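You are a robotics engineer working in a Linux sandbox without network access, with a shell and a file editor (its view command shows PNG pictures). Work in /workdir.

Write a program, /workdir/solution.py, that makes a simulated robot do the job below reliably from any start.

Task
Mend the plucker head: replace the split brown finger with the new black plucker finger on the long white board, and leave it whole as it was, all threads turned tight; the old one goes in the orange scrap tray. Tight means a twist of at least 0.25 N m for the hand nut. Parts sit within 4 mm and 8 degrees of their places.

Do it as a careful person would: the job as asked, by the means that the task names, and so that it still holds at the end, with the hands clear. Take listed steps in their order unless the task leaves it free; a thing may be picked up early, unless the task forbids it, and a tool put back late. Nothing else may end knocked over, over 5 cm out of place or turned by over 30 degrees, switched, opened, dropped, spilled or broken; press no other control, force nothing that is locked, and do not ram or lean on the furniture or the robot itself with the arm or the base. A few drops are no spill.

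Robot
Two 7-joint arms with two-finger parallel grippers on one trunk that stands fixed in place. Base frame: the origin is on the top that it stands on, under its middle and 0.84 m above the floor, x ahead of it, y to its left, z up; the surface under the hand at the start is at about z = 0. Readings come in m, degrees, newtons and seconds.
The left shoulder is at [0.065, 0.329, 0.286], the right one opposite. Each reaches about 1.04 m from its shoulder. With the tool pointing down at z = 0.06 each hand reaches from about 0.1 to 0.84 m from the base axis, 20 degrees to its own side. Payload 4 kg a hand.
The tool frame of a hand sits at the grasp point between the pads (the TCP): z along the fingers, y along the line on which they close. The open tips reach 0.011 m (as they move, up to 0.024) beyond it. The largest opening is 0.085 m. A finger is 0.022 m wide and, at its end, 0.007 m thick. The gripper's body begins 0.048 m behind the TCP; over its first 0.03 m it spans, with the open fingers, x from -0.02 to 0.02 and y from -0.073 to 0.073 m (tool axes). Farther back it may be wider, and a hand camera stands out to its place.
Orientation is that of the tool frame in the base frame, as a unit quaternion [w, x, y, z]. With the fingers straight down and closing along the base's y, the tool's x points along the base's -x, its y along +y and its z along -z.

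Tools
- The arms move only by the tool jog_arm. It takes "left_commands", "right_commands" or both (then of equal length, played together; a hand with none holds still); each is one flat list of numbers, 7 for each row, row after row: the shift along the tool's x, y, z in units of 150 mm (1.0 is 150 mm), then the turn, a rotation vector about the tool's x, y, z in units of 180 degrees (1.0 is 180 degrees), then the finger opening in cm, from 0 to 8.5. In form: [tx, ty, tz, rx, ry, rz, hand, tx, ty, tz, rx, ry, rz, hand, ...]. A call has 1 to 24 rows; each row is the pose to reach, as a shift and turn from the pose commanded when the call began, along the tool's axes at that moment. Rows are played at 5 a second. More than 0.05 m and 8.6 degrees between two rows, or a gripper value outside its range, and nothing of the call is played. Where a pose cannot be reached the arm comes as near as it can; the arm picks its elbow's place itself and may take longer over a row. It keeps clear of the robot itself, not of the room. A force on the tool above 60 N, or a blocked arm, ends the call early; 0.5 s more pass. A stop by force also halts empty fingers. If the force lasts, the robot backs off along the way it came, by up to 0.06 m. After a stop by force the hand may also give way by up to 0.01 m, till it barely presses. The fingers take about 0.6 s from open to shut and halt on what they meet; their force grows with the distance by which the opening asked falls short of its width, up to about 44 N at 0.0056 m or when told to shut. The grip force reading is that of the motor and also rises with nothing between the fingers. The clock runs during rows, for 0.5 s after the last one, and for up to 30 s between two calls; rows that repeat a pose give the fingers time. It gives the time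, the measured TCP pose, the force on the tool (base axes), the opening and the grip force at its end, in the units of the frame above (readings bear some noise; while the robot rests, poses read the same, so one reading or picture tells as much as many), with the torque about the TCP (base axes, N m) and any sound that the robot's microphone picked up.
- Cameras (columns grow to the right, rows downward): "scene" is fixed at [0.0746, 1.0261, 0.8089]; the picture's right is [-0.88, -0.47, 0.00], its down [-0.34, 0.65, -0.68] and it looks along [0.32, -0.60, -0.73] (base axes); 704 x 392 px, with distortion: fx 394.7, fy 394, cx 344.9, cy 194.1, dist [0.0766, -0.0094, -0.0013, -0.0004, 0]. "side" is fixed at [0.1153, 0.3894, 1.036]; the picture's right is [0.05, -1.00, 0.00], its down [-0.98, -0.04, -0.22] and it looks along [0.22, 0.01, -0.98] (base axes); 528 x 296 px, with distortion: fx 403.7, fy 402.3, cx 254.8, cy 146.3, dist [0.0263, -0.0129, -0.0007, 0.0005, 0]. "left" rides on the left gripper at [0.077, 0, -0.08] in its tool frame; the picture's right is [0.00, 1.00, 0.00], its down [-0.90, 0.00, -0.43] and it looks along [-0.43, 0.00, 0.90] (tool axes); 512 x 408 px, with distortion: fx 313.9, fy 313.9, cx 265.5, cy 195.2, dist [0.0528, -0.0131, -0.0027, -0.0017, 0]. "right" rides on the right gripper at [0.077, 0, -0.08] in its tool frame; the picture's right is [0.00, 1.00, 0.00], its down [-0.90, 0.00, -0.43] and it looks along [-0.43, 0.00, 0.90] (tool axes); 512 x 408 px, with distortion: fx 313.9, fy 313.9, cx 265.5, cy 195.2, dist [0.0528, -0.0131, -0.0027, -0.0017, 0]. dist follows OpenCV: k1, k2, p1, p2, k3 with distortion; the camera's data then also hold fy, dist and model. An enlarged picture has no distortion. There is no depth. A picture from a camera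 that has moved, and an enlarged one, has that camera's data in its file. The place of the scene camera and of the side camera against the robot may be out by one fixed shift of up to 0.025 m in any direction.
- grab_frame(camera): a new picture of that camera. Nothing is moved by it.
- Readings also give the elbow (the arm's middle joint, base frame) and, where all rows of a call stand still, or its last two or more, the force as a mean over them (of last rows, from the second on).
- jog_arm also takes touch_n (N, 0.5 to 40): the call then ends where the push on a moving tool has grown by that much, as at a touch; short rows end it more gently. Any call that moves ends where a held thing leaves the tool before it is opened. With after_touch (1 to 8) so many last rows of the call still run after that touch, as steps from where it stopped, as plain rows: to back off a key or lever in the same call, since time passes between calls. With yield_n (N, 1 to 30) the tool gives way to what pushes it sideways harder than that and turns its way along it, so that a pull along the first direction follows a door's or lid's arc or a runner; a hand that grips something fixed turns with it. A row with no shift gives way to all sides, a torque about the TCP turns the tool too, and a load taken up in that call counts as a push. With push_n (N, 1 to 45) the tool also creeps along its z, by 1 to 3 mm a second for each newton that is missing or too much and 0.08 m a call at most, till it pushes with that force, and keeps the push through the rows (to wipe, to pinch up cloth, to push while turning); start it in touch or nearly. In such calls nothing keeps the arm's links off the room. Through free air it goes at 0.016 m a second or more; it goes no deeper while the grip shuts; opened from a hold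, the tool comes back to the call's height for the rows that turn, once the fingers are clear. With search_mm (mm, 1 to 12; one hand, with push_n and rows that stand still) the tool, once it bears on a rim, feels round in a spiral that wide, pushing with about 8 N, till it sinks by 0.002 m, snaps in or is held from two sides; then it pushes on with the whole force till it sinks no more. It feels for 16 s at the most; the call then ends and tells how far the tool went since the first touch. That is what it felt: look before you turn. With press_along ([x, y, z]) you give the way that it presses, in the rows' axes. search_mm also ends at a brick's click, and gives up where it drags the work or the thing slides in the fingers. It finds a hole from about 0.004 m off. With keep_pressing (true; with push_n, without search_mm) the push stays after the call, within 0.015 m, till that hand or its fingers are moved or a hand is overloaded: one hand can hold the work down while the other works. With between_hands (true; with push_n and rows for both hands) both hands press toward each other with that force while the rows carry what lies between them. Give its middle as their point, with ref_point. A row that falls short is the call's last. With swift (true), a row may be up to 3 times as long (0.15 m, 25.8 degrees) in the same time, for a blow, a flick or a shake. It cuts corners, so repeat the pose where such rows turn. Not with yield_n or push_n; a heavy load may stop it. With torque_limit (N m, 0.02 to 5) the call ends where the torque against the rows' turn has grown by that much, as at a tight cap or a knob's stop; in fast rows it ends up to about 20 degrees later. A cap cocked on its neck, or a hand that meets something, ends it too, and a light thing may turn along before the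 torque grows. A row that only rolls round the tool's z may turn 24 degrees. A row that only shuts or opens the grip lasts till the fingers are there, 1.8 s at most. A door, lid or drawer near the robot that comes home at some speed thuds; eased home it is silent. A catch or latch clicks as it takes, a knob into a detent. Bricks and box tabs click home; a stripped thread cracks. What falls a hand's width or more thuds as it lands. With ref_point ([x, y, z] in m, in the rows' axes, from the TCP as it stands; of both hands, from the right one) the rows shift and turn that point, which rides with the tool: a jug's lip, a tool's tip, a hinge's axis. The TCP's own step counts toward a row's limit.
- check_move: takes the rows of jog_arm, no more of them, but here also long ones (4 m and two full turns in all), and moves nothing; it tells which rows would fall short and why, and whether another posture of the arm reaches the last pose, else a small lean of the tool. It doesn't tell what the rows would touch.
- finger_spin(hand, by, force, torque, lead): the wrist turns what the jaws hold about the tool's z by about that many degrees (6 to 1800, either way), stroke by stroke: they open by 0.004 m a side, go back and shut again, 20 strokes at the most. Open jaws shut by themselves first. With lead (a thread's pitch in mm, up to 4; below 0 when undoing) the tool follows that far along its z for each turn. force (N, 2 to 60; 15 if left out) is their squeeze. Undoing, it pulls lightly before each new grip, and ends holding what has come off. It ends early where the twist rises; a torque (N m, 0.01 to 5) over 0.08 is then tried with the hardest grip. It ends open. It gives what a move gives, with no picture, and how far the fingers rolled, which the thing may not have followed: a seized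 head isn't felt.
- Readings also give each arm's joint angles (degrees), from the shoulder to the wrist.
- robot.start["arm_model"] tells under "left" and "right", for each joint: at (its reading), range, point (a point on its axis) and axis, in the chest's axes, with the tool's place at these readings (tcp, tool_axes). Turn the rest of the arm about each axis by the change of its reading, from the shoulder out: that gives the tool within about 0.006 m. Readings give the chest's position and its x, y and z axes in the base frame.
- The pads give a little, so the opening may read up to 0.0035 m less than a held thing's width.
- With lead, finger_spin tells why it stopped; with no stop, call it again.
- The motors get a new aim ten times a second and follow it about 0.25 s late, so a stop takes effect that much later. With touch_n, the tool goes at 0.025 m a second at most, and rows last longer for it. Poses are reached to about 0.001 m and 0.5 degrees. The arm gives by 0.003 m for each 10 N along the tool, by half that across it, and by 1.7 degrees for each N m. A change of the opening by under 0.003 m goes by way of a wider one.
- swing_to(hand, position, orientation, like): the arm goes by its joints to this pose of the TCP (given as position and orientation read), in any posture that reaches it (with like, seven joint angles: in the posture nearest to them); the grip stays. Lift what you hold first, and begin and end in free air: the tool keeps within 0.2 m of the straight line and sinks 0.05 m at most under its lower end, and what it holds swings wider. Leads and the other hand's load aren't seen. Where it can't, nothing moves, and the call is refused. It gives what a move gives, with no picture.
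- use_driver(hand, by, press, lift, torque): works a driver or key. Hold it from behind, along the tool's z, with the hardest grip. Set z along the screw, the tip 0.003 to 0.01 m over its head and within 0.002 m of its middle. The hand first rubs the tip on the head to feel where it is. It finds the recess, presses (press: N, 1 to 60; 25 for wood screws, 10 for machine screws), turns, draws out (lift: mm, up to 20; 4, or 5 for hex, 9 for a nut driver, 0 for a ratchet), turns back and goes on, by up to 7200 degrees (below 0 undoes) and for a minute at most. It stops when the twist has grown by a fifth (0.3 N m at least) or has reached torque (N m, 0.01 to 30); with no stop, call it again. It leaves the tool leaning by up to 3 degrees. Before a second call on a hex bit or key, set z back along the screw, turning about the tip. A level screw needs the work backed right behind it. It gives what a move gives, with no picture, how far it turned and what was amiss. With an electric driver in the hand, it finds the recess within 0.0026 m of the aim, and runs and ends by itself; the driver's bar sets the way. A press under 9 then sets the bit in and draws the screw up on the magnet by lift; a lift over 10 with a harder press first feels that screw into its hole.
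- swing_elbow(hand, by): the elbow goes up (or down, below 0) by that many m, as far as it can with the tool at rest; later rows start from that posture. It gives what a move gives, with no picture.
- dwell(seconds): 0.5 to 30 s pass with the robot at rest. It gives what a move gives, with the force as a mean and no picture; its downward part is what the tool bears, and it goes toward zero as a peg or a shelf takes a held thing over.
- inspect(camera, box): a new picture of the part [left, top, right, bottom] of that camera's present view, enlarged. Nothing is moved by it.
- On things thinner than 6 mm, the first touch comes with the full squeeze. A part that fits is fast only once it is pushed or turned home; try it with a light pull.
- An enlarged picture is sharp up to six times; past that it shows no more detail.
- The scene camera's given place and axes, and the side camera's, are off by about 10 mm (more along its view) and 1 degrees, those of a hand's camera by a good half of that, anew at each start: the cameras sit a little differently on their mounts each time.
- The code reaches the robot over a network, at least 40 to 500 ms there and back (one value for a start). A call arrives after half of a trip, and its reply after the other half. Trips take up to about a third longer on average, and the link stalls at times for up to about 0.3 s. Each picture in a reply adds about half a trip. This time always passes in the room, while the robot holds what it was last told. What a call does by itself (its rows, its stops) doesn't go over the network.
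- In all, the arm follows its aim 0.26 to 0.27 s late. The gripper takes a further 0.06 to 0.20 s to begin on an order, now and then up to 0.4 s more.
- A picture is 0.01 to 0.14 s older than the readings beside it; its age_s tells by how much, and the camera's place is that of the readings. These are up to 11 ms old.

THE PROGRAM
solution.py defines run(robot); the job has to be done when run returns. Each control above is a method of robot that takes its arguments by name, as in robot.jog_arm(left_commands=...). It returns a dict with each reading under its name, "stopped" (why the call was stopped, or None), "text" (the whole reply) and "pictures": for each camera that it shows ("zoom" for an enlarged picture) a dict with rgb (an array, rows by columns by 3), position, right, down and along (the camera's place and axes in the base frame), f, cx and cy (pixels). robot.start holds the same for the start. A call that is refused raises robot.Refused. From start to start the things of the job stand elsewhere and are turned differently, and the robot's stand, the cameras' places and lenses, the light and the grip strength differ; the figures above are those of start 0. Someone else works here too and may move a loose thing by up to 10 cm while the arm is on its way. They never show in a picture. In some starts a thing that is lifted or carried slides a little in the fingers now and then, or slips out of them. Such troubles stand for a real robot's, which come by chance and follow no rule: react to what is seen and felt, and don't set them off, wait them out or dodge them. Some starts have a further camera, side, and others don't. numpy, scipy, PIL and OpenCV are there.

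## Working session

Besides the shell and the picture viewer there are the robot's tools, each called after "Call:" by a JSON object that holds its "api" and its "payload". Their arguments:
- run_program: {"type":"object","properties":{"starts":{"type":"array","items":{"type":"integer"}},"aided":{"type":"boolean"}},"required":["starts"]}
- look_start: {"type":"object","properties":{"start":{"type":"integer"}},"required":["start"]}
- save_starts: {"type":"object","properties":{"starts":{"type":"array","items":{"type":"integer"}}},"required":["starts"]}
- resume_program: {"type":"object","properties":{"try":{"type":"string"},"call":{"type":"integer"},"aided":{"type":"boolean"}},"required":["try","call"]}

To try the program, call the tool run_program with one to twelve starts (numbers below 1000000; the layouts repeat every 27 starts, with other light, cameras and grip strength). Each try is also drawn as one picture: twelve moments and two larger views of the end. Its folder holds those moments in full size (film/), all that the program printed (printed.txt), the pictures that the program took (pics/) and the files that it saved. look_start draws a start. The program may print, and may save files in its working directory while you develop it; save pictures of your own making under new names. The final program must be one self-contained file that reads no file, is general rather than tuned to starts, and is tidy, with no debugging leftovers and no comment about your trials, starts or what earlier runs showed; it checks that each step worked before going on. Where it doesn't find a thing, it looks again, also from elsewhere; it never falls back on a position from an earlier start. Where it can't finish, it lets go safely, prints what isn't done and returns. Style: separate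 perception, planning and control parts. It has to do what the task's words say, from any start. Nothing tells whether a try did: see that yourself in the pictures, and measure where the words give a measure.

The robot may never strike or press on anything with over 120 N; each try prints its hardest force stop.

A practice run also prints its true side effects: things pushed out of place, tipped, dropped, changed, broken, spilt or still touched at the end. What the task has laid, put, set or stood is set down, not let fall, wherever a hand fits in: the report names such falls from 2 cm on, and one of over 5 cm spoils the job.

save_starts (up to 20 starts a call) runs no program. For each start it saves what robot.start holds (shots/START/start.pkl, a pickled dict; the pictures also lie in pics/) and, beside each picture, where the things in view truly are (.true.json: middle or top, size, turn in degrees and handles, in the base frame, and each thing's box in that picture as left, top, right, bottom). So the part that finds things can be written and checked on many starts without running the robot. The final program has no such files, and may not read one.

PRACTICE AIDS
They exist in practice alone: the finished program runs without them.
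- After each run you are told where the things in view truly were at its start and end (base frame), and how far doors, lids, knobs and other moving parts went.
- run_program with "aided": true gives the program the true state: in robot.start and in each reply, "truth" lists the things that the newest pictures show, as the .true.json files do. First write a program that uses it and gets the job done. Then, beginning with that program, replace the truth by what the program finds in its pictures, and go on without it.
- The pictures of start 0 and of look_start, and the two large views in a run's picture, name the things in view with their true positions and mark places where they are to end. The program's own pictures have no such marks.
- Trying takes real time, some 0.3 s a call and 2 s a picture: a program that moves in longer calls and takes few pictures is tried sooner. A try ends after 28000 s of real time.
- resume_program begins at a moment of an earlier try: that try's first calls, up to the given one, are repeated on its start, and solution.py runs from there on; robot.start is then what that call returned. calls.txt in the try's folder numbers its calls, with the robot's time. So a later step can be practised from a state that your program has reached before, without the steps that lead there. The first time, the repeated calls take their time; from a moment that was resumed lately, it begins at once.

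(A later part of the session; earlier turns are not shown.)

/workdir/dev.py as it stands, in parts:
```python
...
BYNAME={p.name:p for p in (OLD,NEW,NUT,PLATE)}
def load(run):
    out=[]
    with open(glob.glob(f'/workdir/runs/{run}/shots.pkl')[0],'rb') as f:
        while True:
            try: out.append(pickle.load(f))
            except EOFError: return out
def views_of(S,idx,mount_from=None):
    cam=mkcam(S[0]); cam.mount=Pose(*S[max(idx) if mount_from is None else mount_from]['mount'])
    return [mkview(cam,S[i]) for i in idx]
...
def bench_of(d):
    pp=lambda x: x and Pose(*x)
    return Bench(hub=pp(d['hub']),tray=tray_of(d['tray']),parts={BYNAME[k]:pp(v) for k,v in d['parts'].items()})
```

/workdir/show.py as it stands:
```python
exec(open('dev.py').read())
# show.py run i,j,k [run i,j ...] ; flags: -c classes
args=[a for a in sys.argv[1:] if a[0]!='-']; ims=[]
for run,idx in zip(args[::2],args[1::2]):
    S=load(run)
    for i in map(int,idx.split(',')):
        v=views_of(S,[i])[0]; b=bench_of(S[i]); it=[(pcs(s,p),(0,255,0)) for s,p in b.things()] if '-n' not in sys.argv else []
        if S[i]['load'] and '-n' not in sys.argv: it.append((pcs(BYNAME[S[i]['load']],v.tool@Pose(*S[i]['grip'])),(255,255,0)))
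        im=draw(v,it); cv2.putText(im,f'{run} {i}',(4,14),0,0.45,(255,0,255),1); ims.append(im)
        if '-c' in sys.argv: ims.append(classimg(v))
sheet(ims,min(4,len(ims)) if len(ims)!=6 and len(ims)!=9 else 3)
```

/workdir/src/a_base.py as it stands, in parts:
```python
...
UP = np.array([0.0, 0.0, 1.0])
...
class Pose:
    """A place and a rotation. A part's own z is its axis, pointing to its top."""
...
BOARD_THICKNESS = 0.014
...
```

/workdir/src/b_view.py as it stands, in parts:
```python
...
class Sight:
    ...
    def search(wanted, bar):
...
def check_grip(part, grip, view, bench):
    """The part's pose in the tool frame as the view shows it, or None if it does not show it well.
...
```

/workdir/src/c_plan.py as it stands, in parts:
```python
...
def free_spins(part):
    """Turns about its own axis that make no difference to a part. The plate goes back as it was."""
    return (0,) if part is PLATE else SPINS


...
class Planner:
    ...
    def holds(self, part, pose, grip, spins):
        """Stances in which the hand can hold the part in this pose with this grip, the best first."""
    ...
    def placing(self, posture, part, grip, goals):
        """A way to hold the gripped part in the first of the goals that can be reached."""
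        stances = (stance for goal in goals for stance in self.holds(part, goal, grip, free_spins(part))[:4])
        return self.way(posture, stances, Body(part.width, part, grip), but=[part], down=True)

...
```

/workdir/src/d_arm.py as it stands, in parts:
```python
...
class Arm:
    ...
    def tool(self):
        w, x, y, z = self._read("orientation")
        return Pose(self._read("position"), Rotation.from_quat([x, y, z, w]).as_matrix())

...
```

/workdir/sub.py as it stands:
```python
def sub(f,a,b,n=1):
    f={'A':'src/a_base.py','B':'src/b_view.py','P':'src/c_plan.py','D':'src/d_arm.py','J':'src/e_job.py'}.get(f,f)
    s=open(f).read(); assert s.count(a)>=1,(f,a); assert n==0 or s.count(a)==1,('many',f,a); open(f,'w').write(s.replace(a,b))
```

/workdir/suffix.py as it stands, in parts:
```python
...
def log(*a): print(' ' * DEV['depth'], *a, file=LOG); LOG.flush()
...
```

```bash
cd /workdir && grep -v 'LOOK' runs/032_start369/log.txt | awk '/> take_stock/{skip=1} /> move_part|> recover/{skip=0} !skip || /find_part new|find_part split|find_part finger/' | cut -c1-210 | head -170
```

```text
 #1 jog_arm 11  t 3.1 [ 299.3 -300.1  348.5    0.2   -0.1 -180. ] w 0.0854 F [0.4, -1.3, -0.2] J [ 29 -11  18 108   3  82 168] 
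   = find_part new finger [v0, v1, v2 ..4] -> [<[537.6 183.5  11.3] t98.0>15 s-165>] (5.3s)
   = find_part new finger [v9, v10] <[537.6 183.5  11.3] t98.0>15 s-165> 0.6200 -> [<[538.1 183.3   8.6] t98.0>13 s-167>] (7.7s)
  = find_part new finger [v11, v12] <[538.1 183.3   8.6] t98.0>13 s-167> 0.6200 -> [<[538.1 182.8  11.5] t98.0>13 s-167>] (2.1s)
 > move_part new finger aside
  = grasping  new finger [<[280.  200.   49.5] t0.0>0 s158>, <[300.  160.   49.5] t0.0>0 s158>, <[260.  160.   49.5] t0.0>0 s158> ..8] 60 -> None (0.3s)
  = grasping  new finger [<[320. 550.  25.] t98.0>150 s-30>, <[350. 550.  25.] t98.0>150 s-30>, <[320. 550.  25.] t98.0>120 s-60> ..30] 180 -> [ 532.6  181.5   29.3    7.4  -31.1 -166.7] (0.3s)
  > grasp new finger [ 532.6  181.5   29.3    7.4  -31.1 -166.7]
   #32 jog_arm 1  t 78.3 [475.4 241.6 122.5  -5.9 -19.  -17.2] w 0.028 F [-0.6, -0.4, -0.4] J [ 17  21   9 127 -25  14  31] 
   #33 jog_arm 22  t 83.7 [ 532.3  181.8   70.     7.3  -31.1 -166.9] w 0.028 F [-0.6, -0.3, 0.4] J [ 57  41  37 123  45  -2  90] 
   #35 jog_arm 11 {'touch_n': 3} t 86.0 [ 532.2  182.3   67.6    7.3  -31.1 -166.6] w 0.028 F [0.8, 0.5, -0.6] J [ 57  41  38 123  45  -2  90] stopped in row 3 (left hand): the force on the tool changed by as m
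   SETBACK the hand met something on its way down to the new finger
  SETBACK the hand met something on its way down to the new finger
 > recover
  #36 jog_arm 1  t 87.4 [ 532.2  182.2   67.5    7.3  -31.1 -166.6] w 0.0389 F [0.5, -0.1, 0.0] J [ 57  41  38 123  45  -2  90] 
  > get_ready
   #37 jog_arm 3  t 89.1 [ 532.   181.4  139.3    7.3  -31.2 -166.6] w 0.0389 F [-1.1, 1.1, 1.1] J [ 49  28  24 120  45  14  95] 
   #38 jog_arm 3  t 90.6 [ 471.8  182.7  219.6    7.   -31.3 -166.7] w 0.0389 F [0.7, 0.7, 0.1] J [ 52  11  18 123  41  30  99] 
   #39 swing_to   t 94.3 [423.  285.1 237.9   5.6 -23.1 -81.4] w 0.0389 F [0.5, 0.5, -0.3] J [ 38  -1  21 127  21  35  49] 
   #40 swing_to   t 97.9 [365.7 328.8 262.5  -0.1 -22.    0.1] w 0.0389 F [0.3, -0.4, 0.1] J [  1 -12   1 130   0  40   0] 
   = find_part finger plate [v18, v19] <[370.2 329.8  69.5] t0.0>0 s157> 0.6200 -> [<[369.8 330.3  69.2] t0.0>0 s157>] (0.4s)
  = find_part new finger [v20, v21] <[538.1 182.8  11.5] t98.0>13 s-167> 0.6200 -> [<[538.2 182.4   9.4] t98.0>13 s-167>] (1.5s)
 > move_part new finger aside
  = grasping  new finger [<[280.  200.   49.5] t0.0>0 s157>, <[300.  160.   49.5] t0.0>0 s157>, <[260.  160.   49.5] t0.0>0 s157> ..8] 60 -> None (0.3s)
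  = grasping  new finger [<[340. 560.  25.] t98.0>150 s-30>, <[310. 550.  25.] t98.0>150 s-30>, <[310. 550.  25.] t98.0>120 s-60> ..30] 180 -> [532.7 181.1  27.2   7.2 -31.2  13.1] (0.4s)
  > grasp new finger [532.7 181.1  27.2   7.2 -31.2  13.1]
   #60 jog_arm 1  t 143.1 [474.6 241.8 124.7  -6.3 -19.2 -17.3] w 0.0284 F [0.3, -0.3, 0.6] J [ -1  21 -13 126  10  13  -3] 
   #61 jog_arm 6  t 145.3 [533.7 180.9  67.6   7.2 -31.2  13.1] w 0.0284 F [-0.5, 0.0, -0.3] J [ 55  41  35 123  -5  -2 -40] 
   #62 jog_arm 1  t 146.5 [532.1 182.   67.4   7.3 -31.3  13.1] w 0.0284 F [0.3, -0.1, 0.7] J [ 56  40  35 123  -5  -2 -40] 
   #63 jog_arm 1  t 147.6 [532.7 180.2  67.8   7.3 -31.3  13.1] w 0.0284 F [0.0, -0.4, 0.2] J [ 56  41  35 123  -5  -2 -40] 
   #64 jog_arm 1  t 148.8 [531.9 182.1  67.6   7.3 -31.2  13.1] w 0.0284 F [-0.2, 0.0, -0.6] J [ 56  40  35 123  -5  -2 -40] 
   #66 jog_arm 11 {'touch_n': 3} t 152.7 [532.2 181.6  27.8   7.3 -31.2  13.1] w 0.0284 F [-0.2, 0.0, 0.5] J [ 53  46  32 124  -6  -8 -42] 
   #67 jog_arm 1  t 153.9 [532.3 181.5  26.6   7.3 -31.2  13.1] w 0.0284 F [0.3, 0.1, -0.2] J [ 53  46  32 124  -6  -8 -42] 
   #68 jog_arm 1  t 155.1 [533.1 180.8  27.9   7.2 -31.2  12.5] w 0.0284 F [-0.5, 0.1, -0.3] J [ 53  46  31 124  -6  -8 -41] 
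   #69 jog_arm 1  t 156.4 [533.3 181.7  26.7   7.1 -30.8  13.2] w 0.0284 F [0.3, 0.7, -0.4] J [ 52  46  31 124  -6  -8 -42] 
   #70 jog_arm 1  t 158.0 [533.4 181.2  27.2   7.  -30.8  13.2] w 0.0176 F [0.3, 0.0, 1.3] J [ 52  46  31 123  -6  -8 -42] 
  > lift 0.0080
   #71 jog_arm 2 {'touch_n': 10} t 159.3 [532.8 181.1  35.2   7.1 -30.8  13.2] w 0.0176 F [0.4, -1.3, -0.6] J [ 53  45  32 124  -6  -7 -41] 
   #72 jog_arm 2  t 160.7 [532.2 182.1  84.    7.  -30.8  13.2] w 0.0176 F [0.3, 0.6, 0.1] J [ 56  38  36 123  -5   1 -39] 
   = check_grip new finger <[-5.1  0.  17.8] t50.4>0 s-180> v23 -> <[0.8 0.7 7.5] t50.4>0 s-180> (0.1s)
     TRUE [([0.536, 0.183, 0.068], 95, 178.0)] was <[537.1 183.2  66.2] t98.0>13 s-167> now <[536.9 182.4  78.1] t98.0>13 s-167>
  > set_down [<[340. 560.  25.] t98.0>150 s-30>, <[310. 550.  25.] t98.0>150 s-30>, <[310. 550.  25.] t98.0>120 s-60> ..30]
   > bring [<[340. 560.  25.] t98.0>150 s-30>, <[310. 550.  25.] t98.0>150 s-30>, <[310. 550.  25.] t98.0>120 s-60> ..30]
    SETBACK there is no way to set the new finger down
   SETBACK there is no way to set the new finger down
  SETBACK there is no way to set the new finger down
 > recover
  > lift 0.0080
   #74 jog_arm 2 {'touch_n': 10} t 163.1 [532.7 180.9  92.3   7.  -30.8  13.2] w 0.0176 F [-1.2, 0.3, -0.8] J [ 57  37  37 122  -4   2 -39] 
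   #75 jog_arm 1  t 164.3 [532.7 181.   91.9   7.1 -30.8  13.2] w 0.0176 F [0.5, -0.1, -0.4] J [ 57  37  37 122  -4   2 -39] 
   = check_grip new finger <[0.8 0.7 7.5] t50.4>0 s-180> v24 -> <[-0.8  0.8  6.7] t50.4>0 s-180> (0.1s)
     TRUE [([0.536, 0.182, 0.076], 95, 178.0)] was <[537.4 181.4  86. ] t98.0>13 s-168> now <[535.6 180.9  85.8] t98.0>13 s-168>
  > set_down [<[280.  200.   49.5] t0.0>0 s157>, <[300.  160.   49.5] t0.0>0 s157>, <[260.  160.   49.5] t0.0>0 s157> ..943]
   > bring [<[280.  200.   49.5] t0.0>0 s157>, <[300.  160.   49.5] t0.0>0 s157>, <[260.  160.   49.5] t0.0>0 s157> ..943]
    SETBACK there is no way to set the new finger down
   SETBACK there is no way to set the new finger down
  > get_ready 
   #77 jog_arm 2  t 181.3 [532.4 180.9 139.2   7.1 -30.8  13.2] w 0.0176 F [-0.2, -1.2, 0.4] J [ 61  31  42 120  -3  11 -38] 
   #78 jog_arm 3  t 182.9 [471.6 180.2 220.4   7.  -30.8  13.2] w 0.0176 F [0.2, -0.3, -0.6] J [ 88  19  66 123   7  24 -46] 
   #79 swing_to   t 185.6 [319.3  66.4 214.  -11.2 -15.2 -26.6] w 0.0176 F [0.8, -0.6, -0.3] J [ 86   4  40 126   2  32 -21] 
   #80 swing_to   t 188.5 [157.9  39.9 263.5 -20.5  -7.1 -71.1] w 0.0176 F [-0.1, -1.0, -0.5] J [ 72 -12   1 130   0  40   0] 
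  #81 jog_arm 14  t 190.8 [212.9  68.3 197.1 -10.6 -15.8 -39.5] w 0.0 F [1.0, 0.6, 0.0] J [ 61  -1 -10 135  21  33 -48] stopped in row 7 (left hand): the held thing left the tool; the commanded pose is now the 
  SETBACK the new finger slipped out of the jaws
 > recover
  #82 jog_arm 1  t 192.7 [213.   68.2 197.1 -10.6 -15.6 -39.4] w 0.0106 F [0.3, -0.2, 0.2] J [ 61  -1 -10 135  21  33 -47] 
  > get_ready
   #83 jog_arm 1  t 193.9 [213.1  67.8 220.4 -10.7 -15.7 -39.4] w 0.0106 F [-0.4, -0.5, 0.3] J [ 61  -4  -9 132  17  38 -43] 
   #84 swing_to   t 196.5 [323.8 179.1 240.   -5.5 -18.6 -19.5] w 0.0106 F [0.2, -0.2, -0.3] J [ 32  -8  -3 131   9  39 -22] 
   #85 swing_to   t 199.0 [366.2 328.1 263.3  -0.2 -22.    0.1] w 0.0106 F [-0.2, -0.1, -0.2] J [  0 -12   0 130   0  40   0] 
   = find_part finger plate [v29, v30] <[370.2 330.4  69.5] t0.0>0 s157> 0.6200 -> [<[369.8 330.5  70.3] t0.0>0 s158>] (0.5s)
   = find_part new finger [v31, v32] <[538.2 182.4   9.4] t98.0>13 s-167> 0.6200 -> [] (5.1s)
   = find_part new finger [v25, v26, v27 ..4] -> [] (7.7s)
   = find_part new finger [v33, v34, v35 ..5] -> [<[171.6  87.6  36.8] t98.0>-63 s117>] (6.8s)
   = find_part new finger [v38, v39] <[171.6  87.6  36.8] t98.0>-63 s117> 0.6200 -> [<[144.5  49.8  12.4] t98.0>-73 s107>] (0.9s)
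   = find_part new finger [v40, v41] <[144.5  49.8  12.4] t98.0>-73 s107> 0.6200 -> [<[144.7  50.1   8.9] t98.0>-74 s106>] (0.1s)
  = find_part new finger [v42, v43] <[144.7  50.1   8.9] t98.0>-74 s106> 0.6200 -> [<[144.4  49.7   8.6] t98.0>-73 s107>] (0.3s)
 > move_part new finger aside
  = grasping  new finger [<[300.  190.   49.5] t0.0>0 s157>, <[260.  170.   49.5] t0.0>0 s157>, <[300.  140.   49.5] t0.0>0 s157> ..8] 60 -> None (1.7s)
  = grasping  new finger [<[310. 550.  25.] t98.0>150 s-30>, <[340. 550.  25.] t98.0>150 s-30>, <[310. 550.  25.] t98.0>120 s-60> ..30] 180 -> [150.5  29.3  27.5  36.4  10.9 -73.3] (0.9s)
  > grasp new finger [150.5  29.3  27.5  36.4  10.9 -73.3]
   #131 jog_arm 1  t 308.4 [183.1  85.5 129.6  -7.5  -2.3 -73.8] w 0.0285 F [0.2, 1.0, 0.0] J [ 28  12 -39 138  15  26  -4] 
   #132 jog_arm 7  t 310.7 [150.1  28.7  65.1  36.5  10.7 -73.4] w 0.0285 F [0.1, 0.8, 0.7] J [ 56  53 -29  94  18  77 -19] 
   #134 jog_arm 10 {'touch_n': 3} t 314.4 [150.2  29.3  26.4  36.4  10.7 -73.4] w 0.0285 F [0.5, 0.1, -0.8] J [ 57  58 -27  94  20  73 -20] 
   #135 jog_arm 1  t 315.6 [150.1  29.   27.6  36.6  11.  -73.6] w 0.0285 F [0.3, 0.4, 0.1] J [ 57  58 -28  94  19  74 -19] 
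   #136 jog_arm 1  t 317.2 [150.2  28.9  27.5  36.6  11.  -73.6] w 0.0159 F [-0.6, -0.8, 0.1] J [ 57  58 -28  94  19  74 -19] 
  > lift 0.0080
   #137 jog_arm 3 {'touch_n': 10} t 318.8 [150.6  29.2  36.3  36.6  11.  -73.6] w 0.0159 F [0.9, -1.3, -0.1] J [ 56  57 -28  94  19  74 -19] 
   #138 jog_arm 2  t 320.2 [150.   28.5  84.8  36.5  10.9 -73.6] w 0.0159 F [-0.1, -1.2, -0.6] J [ 56  51 -29  93  17  80 -18] 
   = check_grip new finger <[-5.3  0.  28.2] t120.2>-0 s-0> v45 -> <[-7.4  0.1 27.9] t120.2>-0 s-0> (0.1s)
     TRUE [([0.144, 0.049, 0.068], 98, -151.0)] was <[143.8  49.2  65.8] t97.8>-73 s107> now <[143.4  50.5  67.4] t97.8>-73 s107>
  > set_down [<[310. 550.  25.] t98.0>150 s-30>, <[340. 550.  25.] t98.0>150 s-30>, <[310. 550.  25.] t98.0>120 s-60> ..30]
   > bring [<[310. 550.  25.] t98.0>150 s-30>, <[340. 550.  25.] t98.0>150 s-30>, <[310. 550.  25.] t98.0>120 s-60> ..30]
    #140 jog_arm 6  t 323.6 [150.7  29.6 273.2  36.6  11.  -73.6] w 0.0159 F [0.3, -0.1, -0.9] J [ 54  35 -33  82  10 105 -15] 
    #141 jog_arm 24  t 329.4 [269.1 404.4 273.8  -2.9 -20.3  84.1] w 0.0159 F [0.7, -0.2, -0.3] J [ 16 -30  30 134   9  54 -75] 
    #142 jog_arm 10  t 332.3 [320.2 561.4 272.3 -18.8 -32.9 150.1] w 0.0159 F [0.4, 0.0, 0.3] J [ 47 -27 102 116 -13  56 -86] 
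    #143 jog_arm 6  t 335.4 [320.9 562.1  84.1 -19.1 -33.3 149.7] w 0.0159 F [-0.4, 0.1, -0.5] J [ 66 -50 127 128   0  24 -80] 
    = check_grip new finger <[-7.4  0.1 27.9] t120.2>-0 s-0> v46 -> <[-8.5  0.3 28.9] t120.2>-0 s-0> (0.1s)
      TRUE [([0.34, 0.551, 0.068], 98, 73.0)] was <[340.9 550.6  66.8] t98.2>150 s-29> now <[342.4 550.   66.8] t98.2>150 s-29>
    #145 jog_arm 1  t 337.6 [288.  561.7  83.4 -19.5 -33.1 149.7] w 0.0159 F [-0.4, 0.3, -0.3] J [ 61 -50 127 129   2  27 -77] 
   #146 jog_arm 17 {'touch_n': 3} t 341.1 [288.5 562.9  41.4 -19.6 -33.  149.7] w 0.0159 F [0.2, -0.2, 0.3] J [ 64 -56 132 129   5  21 -75] stopped in row 13 (left hand): the force on the tool changed by as muc
   > release
    #147 jog_arm 1  t 343.0 [288.4 562.7  41.3 -19.6 -33.  149.7] w 0.027 F [-0.9, -0.3, -0.4] J [ 64 -56 132 129   5  21 -75] 
    #148 jog_arm 2  t 344.4 [287.5 561.6  78.5 -19.3 -32.9 149.8] w 0.027 F [0.5, -1.0, -0.1] J [ 61 -50 128 129   2  26 -77] 
   = find_part finger plate [v51, v52] <[370.3 330.   69.5] t0.0>0 s158> 0.6200 -> [<[369.8 330.1  69.5] t0.0>0 s158>] (0.6s)
   = find_part new finger [v53, v54] <[309.9 550.6  24.1] t98.2>150 s-33> 0.6200 -> [<[310.7 557.9  22.6] t98.0>156 s-24>] (0.2s)
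  = find_part new finger [v55, v56] <[310.7 557.9  22.6] t98.0>156 s-24> 0.6200 -> [<[311.  558.6  24.8] t98.0>156 s-24>] (0.2s)
 > move_part new finger aside
  = grasping  new finger [<[280.  200.   49.5] t0.0>0 s158>, <[300.  160.   49.5] t0.0>0 s158>, <[260.  160.   49.5] t0.0>0 s158> ..8] 60 -> [287.3 569.   39.  -21.3 -48.5 -23.7] (0.3s)
  > grasp new finger [287.3 569.   39.  -21.3 -48.5 -23.7]
   #176 jog_arm 1  t 396.4 [262.4 574.9 143.8   5.4  -5.9  43.3] w 0.0273 F [0.0, 0.0, -0.6] J [-38  11  16 131  -9  30  18] 
   #177 jog_arm 12  t 400.1 [287.5 568.7  76.6 -21.5 -48.8 -23.6] w 0.0273 F [0.2, -0.7, -0.3] J [-122   59  -45  126  -24   29  134] 
   #179 jog_arm 10 {'touch_n': 3} t 404.0 [287.5 568.1  39.3 -21.5 -48.8 -23.6] w 0.0273 F [0.0, 0.6, -0.1] J [-120   65  -43  126  -22   25  136] 
   #180 jog_arm 1  t 405.1 [287.3 569.5  38.5 -21.2 -48.2 -23.6] w 0.0273 F [0.2, 0.0, -0.2] J [-120   65  -43  126  -22   24  136] 
   #181 jog_arm 1  t 406.8 [287.3 569.4  38.6 -21.2 -48.3 -23.6] w 0.015 F [0.7, -0.7, -0.3] J [-120   65  -43  126  -22   24  136] 
  > lift 0.0080
   #182 jog_arm 2 {'touch_n': 10} t 408.3 [286.9 569.1  46.8 -21.2 -48.2 -23.6] w 0.015 F [-0.2, -0.5, 0.3] J [-120   63  -44  126  -22   25  135] 
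   #183 jog_arm 1  t 409.4 [287.3 570.4  81.  -21.2 -48.2 -23.7] w 0.01 F [-0.3, 0.1, 0.4] J [-122   58  -46  126  -24   29  132] 
   = check_grip new finger <[ 4.8  0.  29.1] t134.8>-180 s-180> v58 -> None (0.1s)
     TRUE [([0.315, 0.559, 0.025], 98, 70.0)] was <[311.1 560.   67.1] t97.9>156 s-23> now None
  > set_down [<[280.  200.   49.5] t0.0>0 s158>, <[300.  160.   49.5] t0.0>0 s158>, <[260.  160.   49.5] t0.0>0 s158> ..8]
   > bring [<[280.  200.   49.5] t0.0>0 s158>, <[300.  160.   49.5] t0.0>0 s158>, <[260.  160.   49.5] t0.0>0 s158> ..8]
    > get_ready 
     #185 jog_arm 2  t 412.4 [287.8 569.9  80.8 -21.3 -48.3 -23.7] w 0.0 F [-0.4, 0.4, 0.0] J [-122   58  -46  126  -23   29  132] stopped in row 1 (left hand): the held thing left the tool; the commanded pose 
     SETBACK the new finger slipped out of the jaws
    SETBACK the new finger slipped out of the jaws
   SETBACK the new finger slipped out of the jaws
  SETBACK the new finger slipped out of the jaws
 > recover
  #186 jog_arm 1  t 414.3 [287.6 569.9  80.7 -21.3 -48.2 -23.7] w 0.0109 F [0.1, 0.3, 0.1] J [-122   58  -46  126  -23   29  132] 
  > get_ready
   #187 jog_arm 2  t 416.4 [287.1 570.3 139.5 -21.2 -48.2 -23.6] w 0.0109 F [-0.6, -0.2, -0.5] J [-124   49  -50  126  -25   37  127] 
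   #188 jog_arm 3  t 417.9 [287.6 569.9 220.1 -20.9 -48.1 -23.5] w 0.0109 F [0.0, 0.3, -0.6] J [-130   37  -57  122  -29   50  121] 
   #189 swing_to   t 420.6 [312.2 502.8 184.8 -19.5 -21.6 -19.5] w 0.0109 F [1.0, 0.1, -0.3] J [-96  19 -42 124 -22  48  91] 
   #190 swing_to   t 423.5 [334.3 460.  211.4  -4.6 -12.7 -14.4] w 0.0109 F [0.2, -0.1, 1.3] J [-64   2 -28 126 -14  45  60] 
   #191 swing_to   t 426.2 [355.2 399.2 233.2   1.1 -14.6  -7.6] w 0.0109 F [0.4, 0.9, 0.1] J [-32  -5 -14 128  -7  43  30] 
   #192 swing_to   t 429.0 [365.9 328.7 263.   -0.1 -22.    0.1] w 0.0109 F [0.6, 0.6, 0.4] J [  0 -12   0 130   0  40   0] 
   = find_part finger plate [v63, v64] <[370.4 330.2  69.5] t0.0>0 s158> 0.6200 -> [<[369.9 329.9  69.3] t0.0>0 s158>] (0.5s)
   = find_part new finger [v65, v66] <[311.  558.6  24.8] t98.0>156 s-24> 0.6200 -> [<[314.8 559.7  24.2] t98.0>157 s-23>] (0.2s)
  = find_part new finger [v67, v68] <[314.8 559.7  24.2] t98.0>157 s-23> 0.6200 -> [<[315.2 559.7  24.6] t98.0>157 s-23>] (0.2s)
 > move_part new finger aside
  = grasping  new finger [<[280.  200.   49.5] t0.0>0 s158>, <[300.  160.   49.5] t0.0>0 s158>, <[260.  160.   49.5] t0.0>0 s158> ..8] 60 -> [291.3 569.7  38.8 -20.5 -48.9 -22.7] (0.3s)
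  > grasp new finger [291.3 569.7  38.8 -20.5 -48.9 -22.7]
   #216 jog_arm 1  t 472.4 [266.2 577.1 145.6   5.4  -5.6  42.7] w 0.0285 F [0.0, -0.6, -0.4] J [-36  12  18 130 -10  31  19] 
   #217 jog_arm 12  t 476.1 [290.7 570.1  76.5 -20.3 -49.1 -22.6] w 0.0285 F [0.9, 0.6, 0.4] J [-122   59  -46  127  -25   27  134] 
   #219 jog_arm 10 {'touch_n': 3} t 479.7 [291.2 569.1  39.1 -20.4 -49.1 -22.4] w 0.0285 F [0.4, 0.5, -0.2] J [-121   66  -44  126  -23   23  136] 
   #220 jog_arm 1  t 481.2 [291.2 569.2  39.3 -20.4 -49.1 -22.4] w 0.0154 F [0.7, 0.4, -0.1] J [-121   66  -44  126  -23   23  136] 
  > lift 0.0080
   #221 jog_arm 2 {'touch_n': 10} t 482.6 [291.5 569.3  46.6 -20.3 -49.1 -22.4] w 0.0154 F [-0.3, -0.6, -1.1] J [-121   64  -44  126  -24   24  135] 
   #222 jog_arm 1  t 484.5 [290.8 570.9  81.3 -20.4 -49.1 -22.4] w 0.0154 F [0.6, 0.9, 0.0] J [-122   59  -46  127  -25   28  132] 
   = check_grip new finger <[ 3.7  0.  29.4] t135.2>-180 s-180> v70 -> <[ 2.6  0.2 31.1] t135.2>-180 s-180> (0.1s)
     TRUE [([0.315, 0.561, 0.067], 98, 70.0)] was <[314.6 561.   66.6] t98.0>157 s-23> now <[315.2 560.5  64.8] t98.0>157 s-23>
  > set_down [<[280.  200.   49.5] t0.0>0 s158>, <[300.  160.   49.5] t0.0>0 s158>, <[260.  160.   49.5] t0.0>0 s158> ..8]
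   > bring [<[280.  200.   49.5] t0.0>0 s158>, <[300.  160.   49.5] t0.0>0 s158>, <[260.  160.   49.5] t0.0>0 s158> ..8]
    > get_ready 
     #224 jog_arm 2  t 487.7 [290.4 570.3 138.9 -20.2 -49.  -22.4] w 0.0 F [-0.1, 0.3, -0.6] J [-124   49  -50  127  -28   36  129] 
     SETBACK the new finger slipped out of the jaws
    SETBACK the new finger slipped out of the jaws
   SETBACK the new finger slipped out of the jaws
  SETBACK the new finger slipped out of the jaws
 > recover
  #225 jog_arm 1  t 489.1 [291.  570.1 139.  -20.4 -49.1 -22.4] w 0.0107 F [-0.2, -0.9, 0.1] J [-124   49  -50  127  -28   36  129] 
  > get_ready
   #226 jog_arm 3  t 490.6 [290.7 569.5 220.2 -20.2 -49.  -22.4] w 0.0107 F [-0.5, -0.3, -0.1] J [-129   36  -56  123  -31   49  122] 
   #227 swing_to   t 493.5 [314.  501.4 184.6 -19.1 -22.5 -18.7] w 0.0107 F [0.3, 0.7, 0.2] J [-97  19 -42 125 -23  47  92] 
   #228 swing_to   t 496.2 [335.  458.3 211.1  -4.7 -13.4 -14.1] w 0.0107 F [0.2, -0.4, 0.5] J [-65   2 -28 126 -16  45  62] 
   #229 swing_to   t 498.9 [354.7 398.4 232.8   0.6 -15.1  -7.3] w 0.0107 F [-0.5, 0.4, 0.3] J [-36  -5 -17 128  -8  42  32] 
   #230 swing_to   t 501.5 [366.2 328.6 262.9  -0.1 -22.1   0. ] w 0.0107 F [0.2, -0.7, 0.2] J [  0 -12   0 130   0  40   0] 
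   = find_part finger plate [v75, v76] <[370.4 329.7  69.5] t0.0>0 s157> 0.6200 -> [<[370.  330.2  69.4] t0.0>0 s156>] (0.3s)
   = find_part new finger [v77, v78] <[315.2 559.7  24.6] t98.0>157 s-23> 0.6200 -> [<[289.2 569.2  23.6] t98.0>159 s-21>] (0.8s)
  = find_part new finger [v79, v80] <[289.2 569.2  23.6] t98.0>159 s-21> 0.6200 -> [<[289.5 569.3  24.1] t98.0>159 s-21>] (0.2s)
```

```bash
cd /workdir && python3 show.py -c 032_start369 23,24 031_start315 14
```

```text
(no output)
```

View /workdir/tmp/a.png

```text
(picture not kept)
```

```bash
cd /workdir && python3 - <<'E'
import re,glob,numpy as np
rows=[]
for f in sorted(glob.glob('runs/0[23]*/log.txt')):
    L=open(f).read().split('\n')
    for i,l in enumerate(L):
        m=re.search(r'= check_grip (.*?) <.* (v\d+) ->',l)
        if not m: continue
        n=L[i+1]; v=[np.array(x.split(),float) for x in re.findall(r'<\[([^\]]*)\]',n)]
        t=re.findall(r'\(\[([^\]]*)\], (\d+)',n)
        if not t: continue
        t=min((np.array(x[0].split(','),float)*1000 for x in t),key=lambda p:np.linalg.norm(p-v[0]))
        off={'hand nut':4.6,'finger plate':0.5}.get(m[1],0.7)
        e0=v[0]-t-[0,0,off]; e1=v[1]-t-[0,0,off] if len(v)>1 else None
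        rows.append((f[5:17],m[1],m[2],e0,e1))
print(len(rows))
for r in rows:
    if np.linalg.norm(r[3])>4.5 or (r[4] is not None and np.linalg.norm(r[4])>4.5): print(r[:3],r[3].round(1),None if r[4] is None else r[4].round(1))
print('none',sum(r[4] is None for r in rows))
E
```

```text
413
('028_start146', 'new finger', 'v72') [0.2 0.2 8.8] [-0.1  0.4 -2.5]
('028_start146', 'new finger', 'v84') [ 1.1 -0.7 10.9] [-3.8  4.6 10.7]
('028_start146', 'new finger', 'v85') [ 1.9 11.9  4.7] [ 2.4 12.2  4.9]
('028_start153', 'new finger', 'v15') [2.  3.9 1.2] [-4.3 -6.9  4.8]
('028_start153', 'new finger', 'v44') [-0.2  1.1  5.7] [-0.2  1.2  0.5]
('031_start281', 'new finger', 'v27') [0.4 0.  6.1] [ 0.8 -0.4  5.1]
('031_start281', 'new finger', 'v28') [ 2.5  5.7 -0.3] [ 2.5  5.7 -0.2]
('031_start288', 'new finger', 'v14') [ 1.2  0.9 -4.5] None
('031_start288', 'new finger', 'v15') [-0.9  0.4 -4.9] [-2.1  2.4 -5.8]
('031_start288', 'new finger', 'v50') [-0.4  0.2  6.9] [ 0.4 -0.4  7.5]
('031_start288', 'new finger', 'v51') [3.1 7.8 1.3] [2.6 7.4 1.4]
('031_start315', 'new finger', 'v27') [0.6 0.  5.7] [1.4 0.  5.7]
('031_start315', 'new finger', 'v28') [1.6 5.3 0.5] [1.4 5.5 0.6]
('032_start342', 'new finger', 'v14') [ 2.6  0.8 -3.6] None
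('032_start369', 'new finger', 'v23') [ 1.1  0.2 -2.5] [ 0.9 -0.6  9.4]
('032_start369', 'new finger', 'v24') [ 1.4 -0.6  9.3] [-0.4 -1.1  9.1]
('032_start369', 'new finger', 'v58') [-3.9  1.  41.4] None
('032_start369', 'split finger', 'v136') [ 0.5  0.2 -0.9] [ 0.7 16.7 -2.1]
('032_start369', 'new finger', 'v148') [0.1 0.2 7.3] [-0.8  0.4 -1.8]
none 18
```

```bash
cd /workdir && python3 - <<'E'
from sub import sub
sub('B','''    Between the pads a part can only slide, along its axis or downwards.
''','''    Between the pads a part can only slide downwards.
''')
sub('B','''    slides = [Pose(held.p - way * slide, held.R) for way in (held.axis, UP) for slide in np.arange(-12, 36, 2) / 1000]
''','''    slides = [Pose(held.p - slide * UP, held.R) for slide in np.arange(-0.004, 0.036, 0.002)]
''')
sub('P','''    def holds(self, part, pose, grip, spins):
        """Stances in which the hand can hold the part in this pose with this grip, the best first."""
''','''    def holds(self, part, pose, grip, spins, slack=0.0):
        """Stances in which the hand can hold the part in this pose with this grip, the best first.

        With slack, the jaws may meet the ground by so much before the part does.
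        """
''')
sub('P','''self.bench.level - BOARD_THICKNESS))
        obstacles, hand''','''self.bench.level - BOARD_THICKNESS)) - slack
        obstacles, hand''')
sub('P','''    def placing(self, posture, part, grip, goals):
        """A way to hold the gripped part in the first of the goals that can be reached."""
        stances = (stance for goal in goals for stance in self.holds(part, goal, grip, free_spins(part))[:4])
''','''    def placing(self, posture, part, grip, goals, slack=0.0):
        """A way to hold the gripped part in the first of the goals that can be reached."""
        stances = (stance for goal in goals for stance in self.holds(part, goal, grip, free_spins(part), slack)[:4])
''')
sub('J','''self.planner.placing(self.arm.posture, self.arm.load, self.grip, goals)''','''self.planner.placing(self.arm.posture, self.arm.load, self.grip, goals, slack=0.005)''')
E
cat > tmp/ev_grip.py <<'E'
exec(open('dev.py').read())
import re
n=0; big=0
for f in sorted(glob.glob('runs/0[23]*/log.txt')):
    L=open(f).read().split('\n'); S=None
    for i,l in enumerate(L):
        m=re.search(r'= check_grip (.*?) <.* v(\d+) ->',l)
        if not m: continue
        S=S or load(f.split('/')[1]); k=int(m[2]); part=BYNAME[m[1]]; v=views_of(S,[k])[0]; g=Pose(*S[k]['grip'])
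        out=check_grip(part,g,v,bench_of(S[k]))
        t=re.findall(r'\(\[([^\]]*)\], (\d+)',L[i+1])
        if not t: continue
        was=(v.tool@g).p*1000
        t=min((np.array(x[0].split(','),float)*1000 for x in t),key=lambda p:np.linalg.norm(p-was))+[0,0,{'hand nut':4.6,'finger plate':0.5}.get(m[1],0.7)]
        e0=was-t; e1=out and (v.tool@out).p*1000-t; n+=1
        if np.linalg.norm(e0)>4.5 or (out and np.linalg.norm(e1)>4): print(f[5:17],m[1],k,e0.round(1),out and e1.round(1))
print(n)
E
python3 tmp/ev_grip.py
```

```text
028_start146 new finger 72 [0.2 0.2 8.8] [-0.1  0.4 -2.5]
028_start146 new finger 84 [ 1.1 -0.7 10.9] [1.3 0.  5. ]
028_start146 new finger 85 [ 1.9 11.9  4.7] [ 2.4 12.2  4.9]
028_start153 new finger 15 [2.  3.9 1.2] [ 1.7  3.1 -9.6]
028_start153 new finger 44 [-0.2  1.1  5.7] [-0.2  1.2  0.5]
031_start173 new finger 15 [-1.2  2.2 -2. ] [-1.3  2.5 -5. ]
031_start227 new finger 15 [ 2.5 -2.8  0.1] [ 2.6 -3.1  0.2]
031_start281 new finger 27 [0.4 0.  6.1] [ 0.8 -0.4  5.1]
031_start281 new finger 28 [ 2.5  5.7 -0.3] [ 2.5  5.7 -0.2]
031_start288 new finger 14 [ 1.2  0.9 -4.5] None
031_start288 new finger 15 [-0.9  0.4 -4.9] [-1.5  1.2 -4.8]
031_start288 new finger 50 [-0.4  0.2  6.9] [ 0.4 -0.4  7.5]
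031_start288 new finger 51 [3.1 7.8 1.3] [2.6 7.4 1.4]
031_start315 new finger 27 [ 0.6 -0.   5.7] [ 1.4 -0.   5.7]
031_start315 new finger 28 [1.6 5.3 0.5] [1.4 5.5 0.6]
032_start342 new finger 15 [-1.2  1.8 -3.8] [-1.6  1.5 -5. ]
032_start369 new finger 24 [ 1.4 -0.6  9.3] [-0.3 -1.   8.7]
032_start369 new finger 58 [-3.9  1.  41.4] None
032_start369 split finger 136 [ 0.5  0.2 -0.9] [ 0.3 -1.4  5.4]
032_start369 new finger 148 [0.1 0.2 7.3] [-0.8  0.4 -1.8]
413
```

```bash
cd /workdir && python3 - <<'E'
import re,glob
tot=0
for f in sorted(glob.glob('runs/0*/log.txt')):
    L=open(f).read().split('\n'); last=-9; tot+=1
    for i,l in enumerate(L):
        m=re.search(r'SETBACK the (.*) slipped',l)
        if m:
            if i-last>1:
                mv=[x for x in L[:i] if 'move_part' in x][-1].strip()
                calls=[x for x in L[:i] if re.search(r'#\d+ (jog|swing|finger)',x)]
                pos=[re.search(r't [\d.]+ \[([^\]]*)\]',c)[1].split()[:3] for c in calls[-2:]]
                nxt=next((L[j+1].strip()[:60] for j in range(i,len(L)-1) if '= find_part '+m[1] in L[j] and 'TRUE [(' in L[j+1]),None)
                print(f[5:17],mv[12:],pos,nxt)
            last=i
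print(tot)
E
grep -l slipped runs/020*/printed.txt
```

```text
016_start7/l new finger in its place [['309.5', '359.4', '102.1'], ['307.9', '360.4', '78.7']] TRUE [([0.293, 0.328, 0.055], 99, -41.0)] match [np.float64(
017_start27/ hand nut aside [['369.9', '329.', '134.'], ['370.8', '328.7', '152.']] None
017_start38/ finger plate aside [['370.4', '330.1', '85.9'], ['370.6', '329.5', '140.5']] TRUE [([0.369, 0.329, 0.069], 0, -89.0)] match [np.float64(0
017_start44/ split finger in its place [['305.8', '356.6', '202.6'], ['315.6', '758.4', '203.4']] TRUE [([0.308, 0.657, 0.025], 98, -73.0)] match []
019_start66/ hand nut aside [['316.1', '244.8', '168.5'], ['279.8', '191.4', '168.4']] TRUE [([0.263, 0.208, 0.025], 0, -102.0)] match [np.float64(
028_start119 new finger aside [['291.6', '103.3', '117.5'], ['306.7', '100.3', '117.1']] TRUE [([0.323, 0.092, 0.049], 0, 12.0)] match [np.float64(0.
028_start126 new finger aside [['321.8', '538.2', '49.9'], ['322.5', '539.3', '53.7']] TRUE [([0.323, 0.567, 0.025], 98, -132.0)] match [np.float64
028_start146 new finger aside [['352.', '554.2', '91.1'], ['351.5', '554.7', '68.3']] TRUE [([0.357, 0.539, 0.025], 98, -159.0)] match [np.float64
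028_start146 new finger aside [['351.', '553.2', '107.'], ['349.3', '552.4', '106.9']] TRUE [([0.331, 0.542, 0.025], 98, -137.0)] match [np.float64
028_start153 new finger aside [['388.7', '259.1', '225.9'], ['224.6', '591.5', '254.8']] TRUE [([0.267, 0.549, 0.025], 98, 87.0)] match []
028_start153 new finger aside [['249.7', '549.', '86.4'], ['383.1', '583.9', '90.2']] TRUE [([0.362, 0.569, 0.025], 98, -93.0)] match [np.float64(
028_start92/ new finger aside [['335.5', '551.2', '55.1'], ['335.4', '550.5', '87.4']] TRUE [([0.314, 0.568, 0.025], 98, 85.0)] match [np.float64(0
028_start97/ finger plate in its place [['323.8', '547.5', '91.7'], ['324.8', '549.6', '181.9']] TRUE [([0.325, 0.548, 0.034], 0, -92.0)] match [np.float64(0
031_start308 new finger aside [['271.6', '545.2', '262.2'], ['271.9', '545.4', '102.']] TRUE [([0.275, 0.54, 0.025], 98, 22.0)] match []
032_start331 split finger in its place [['307.3', '358.', '191.3'], ['324.4', '752.7', '191.7']] TRUE [([0.284, 0.619, 0.03], 99, -68.0)] match []
032_start331 finger plate in its place [['331.7', '550.5', '180.3'], ['331.8', '549.7', '179.6']] TRUE [([0.326, 0.554, 0.034], 0, -92.0)] match [np.float64(0
032_start343 hand nut aside [['370.4', '330.', '168.4'], ['320.8', '255.1', '168.8']] TRUE [([0.3, 0.203, 0.025], 0, -9.0)] match [np.float64(0.95
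032_start369 new finger aside [['157.9', '39.9', '263.5'], ['212.9', '68.3', '197.1']] TRUE [([0.144, 0.05, 0.011], 98, -151.0)] match []
032_start369 new finger aside [['287.3', '570.4', '81.'], ['287.8', '569.9', '80.8']] TRUE [([0.315, 0.559, 0.025], 98, 70.0)] match [np.float64(0
032_start369 new finger aside [['290.8', '570.9', '81.3'], ['290.4', '570.3', '138.9']] TRUE [([0.29, 0.569, 0.025], 98, 72.0)] match [np.float64(0.
032_start369 split finger in its place [['136.6', '618.9', '230.6'], ['63.3', '636.1', '263.2']] TRUE [([0.089, 0.699, 0.011], 98, -4.0)] match []
032_start369 finger plate in its place [['321.5', '551.5', '93.4'], ['321.6', '552.1', '180.7']] TRUE [([0.322, 0.548, 0.034], 0, -92.0)] match [np.float64(0
81
runs/020_start103/printed.txt
runs/020_start81/printed.txt
runs/020_start87/printed.txt
```

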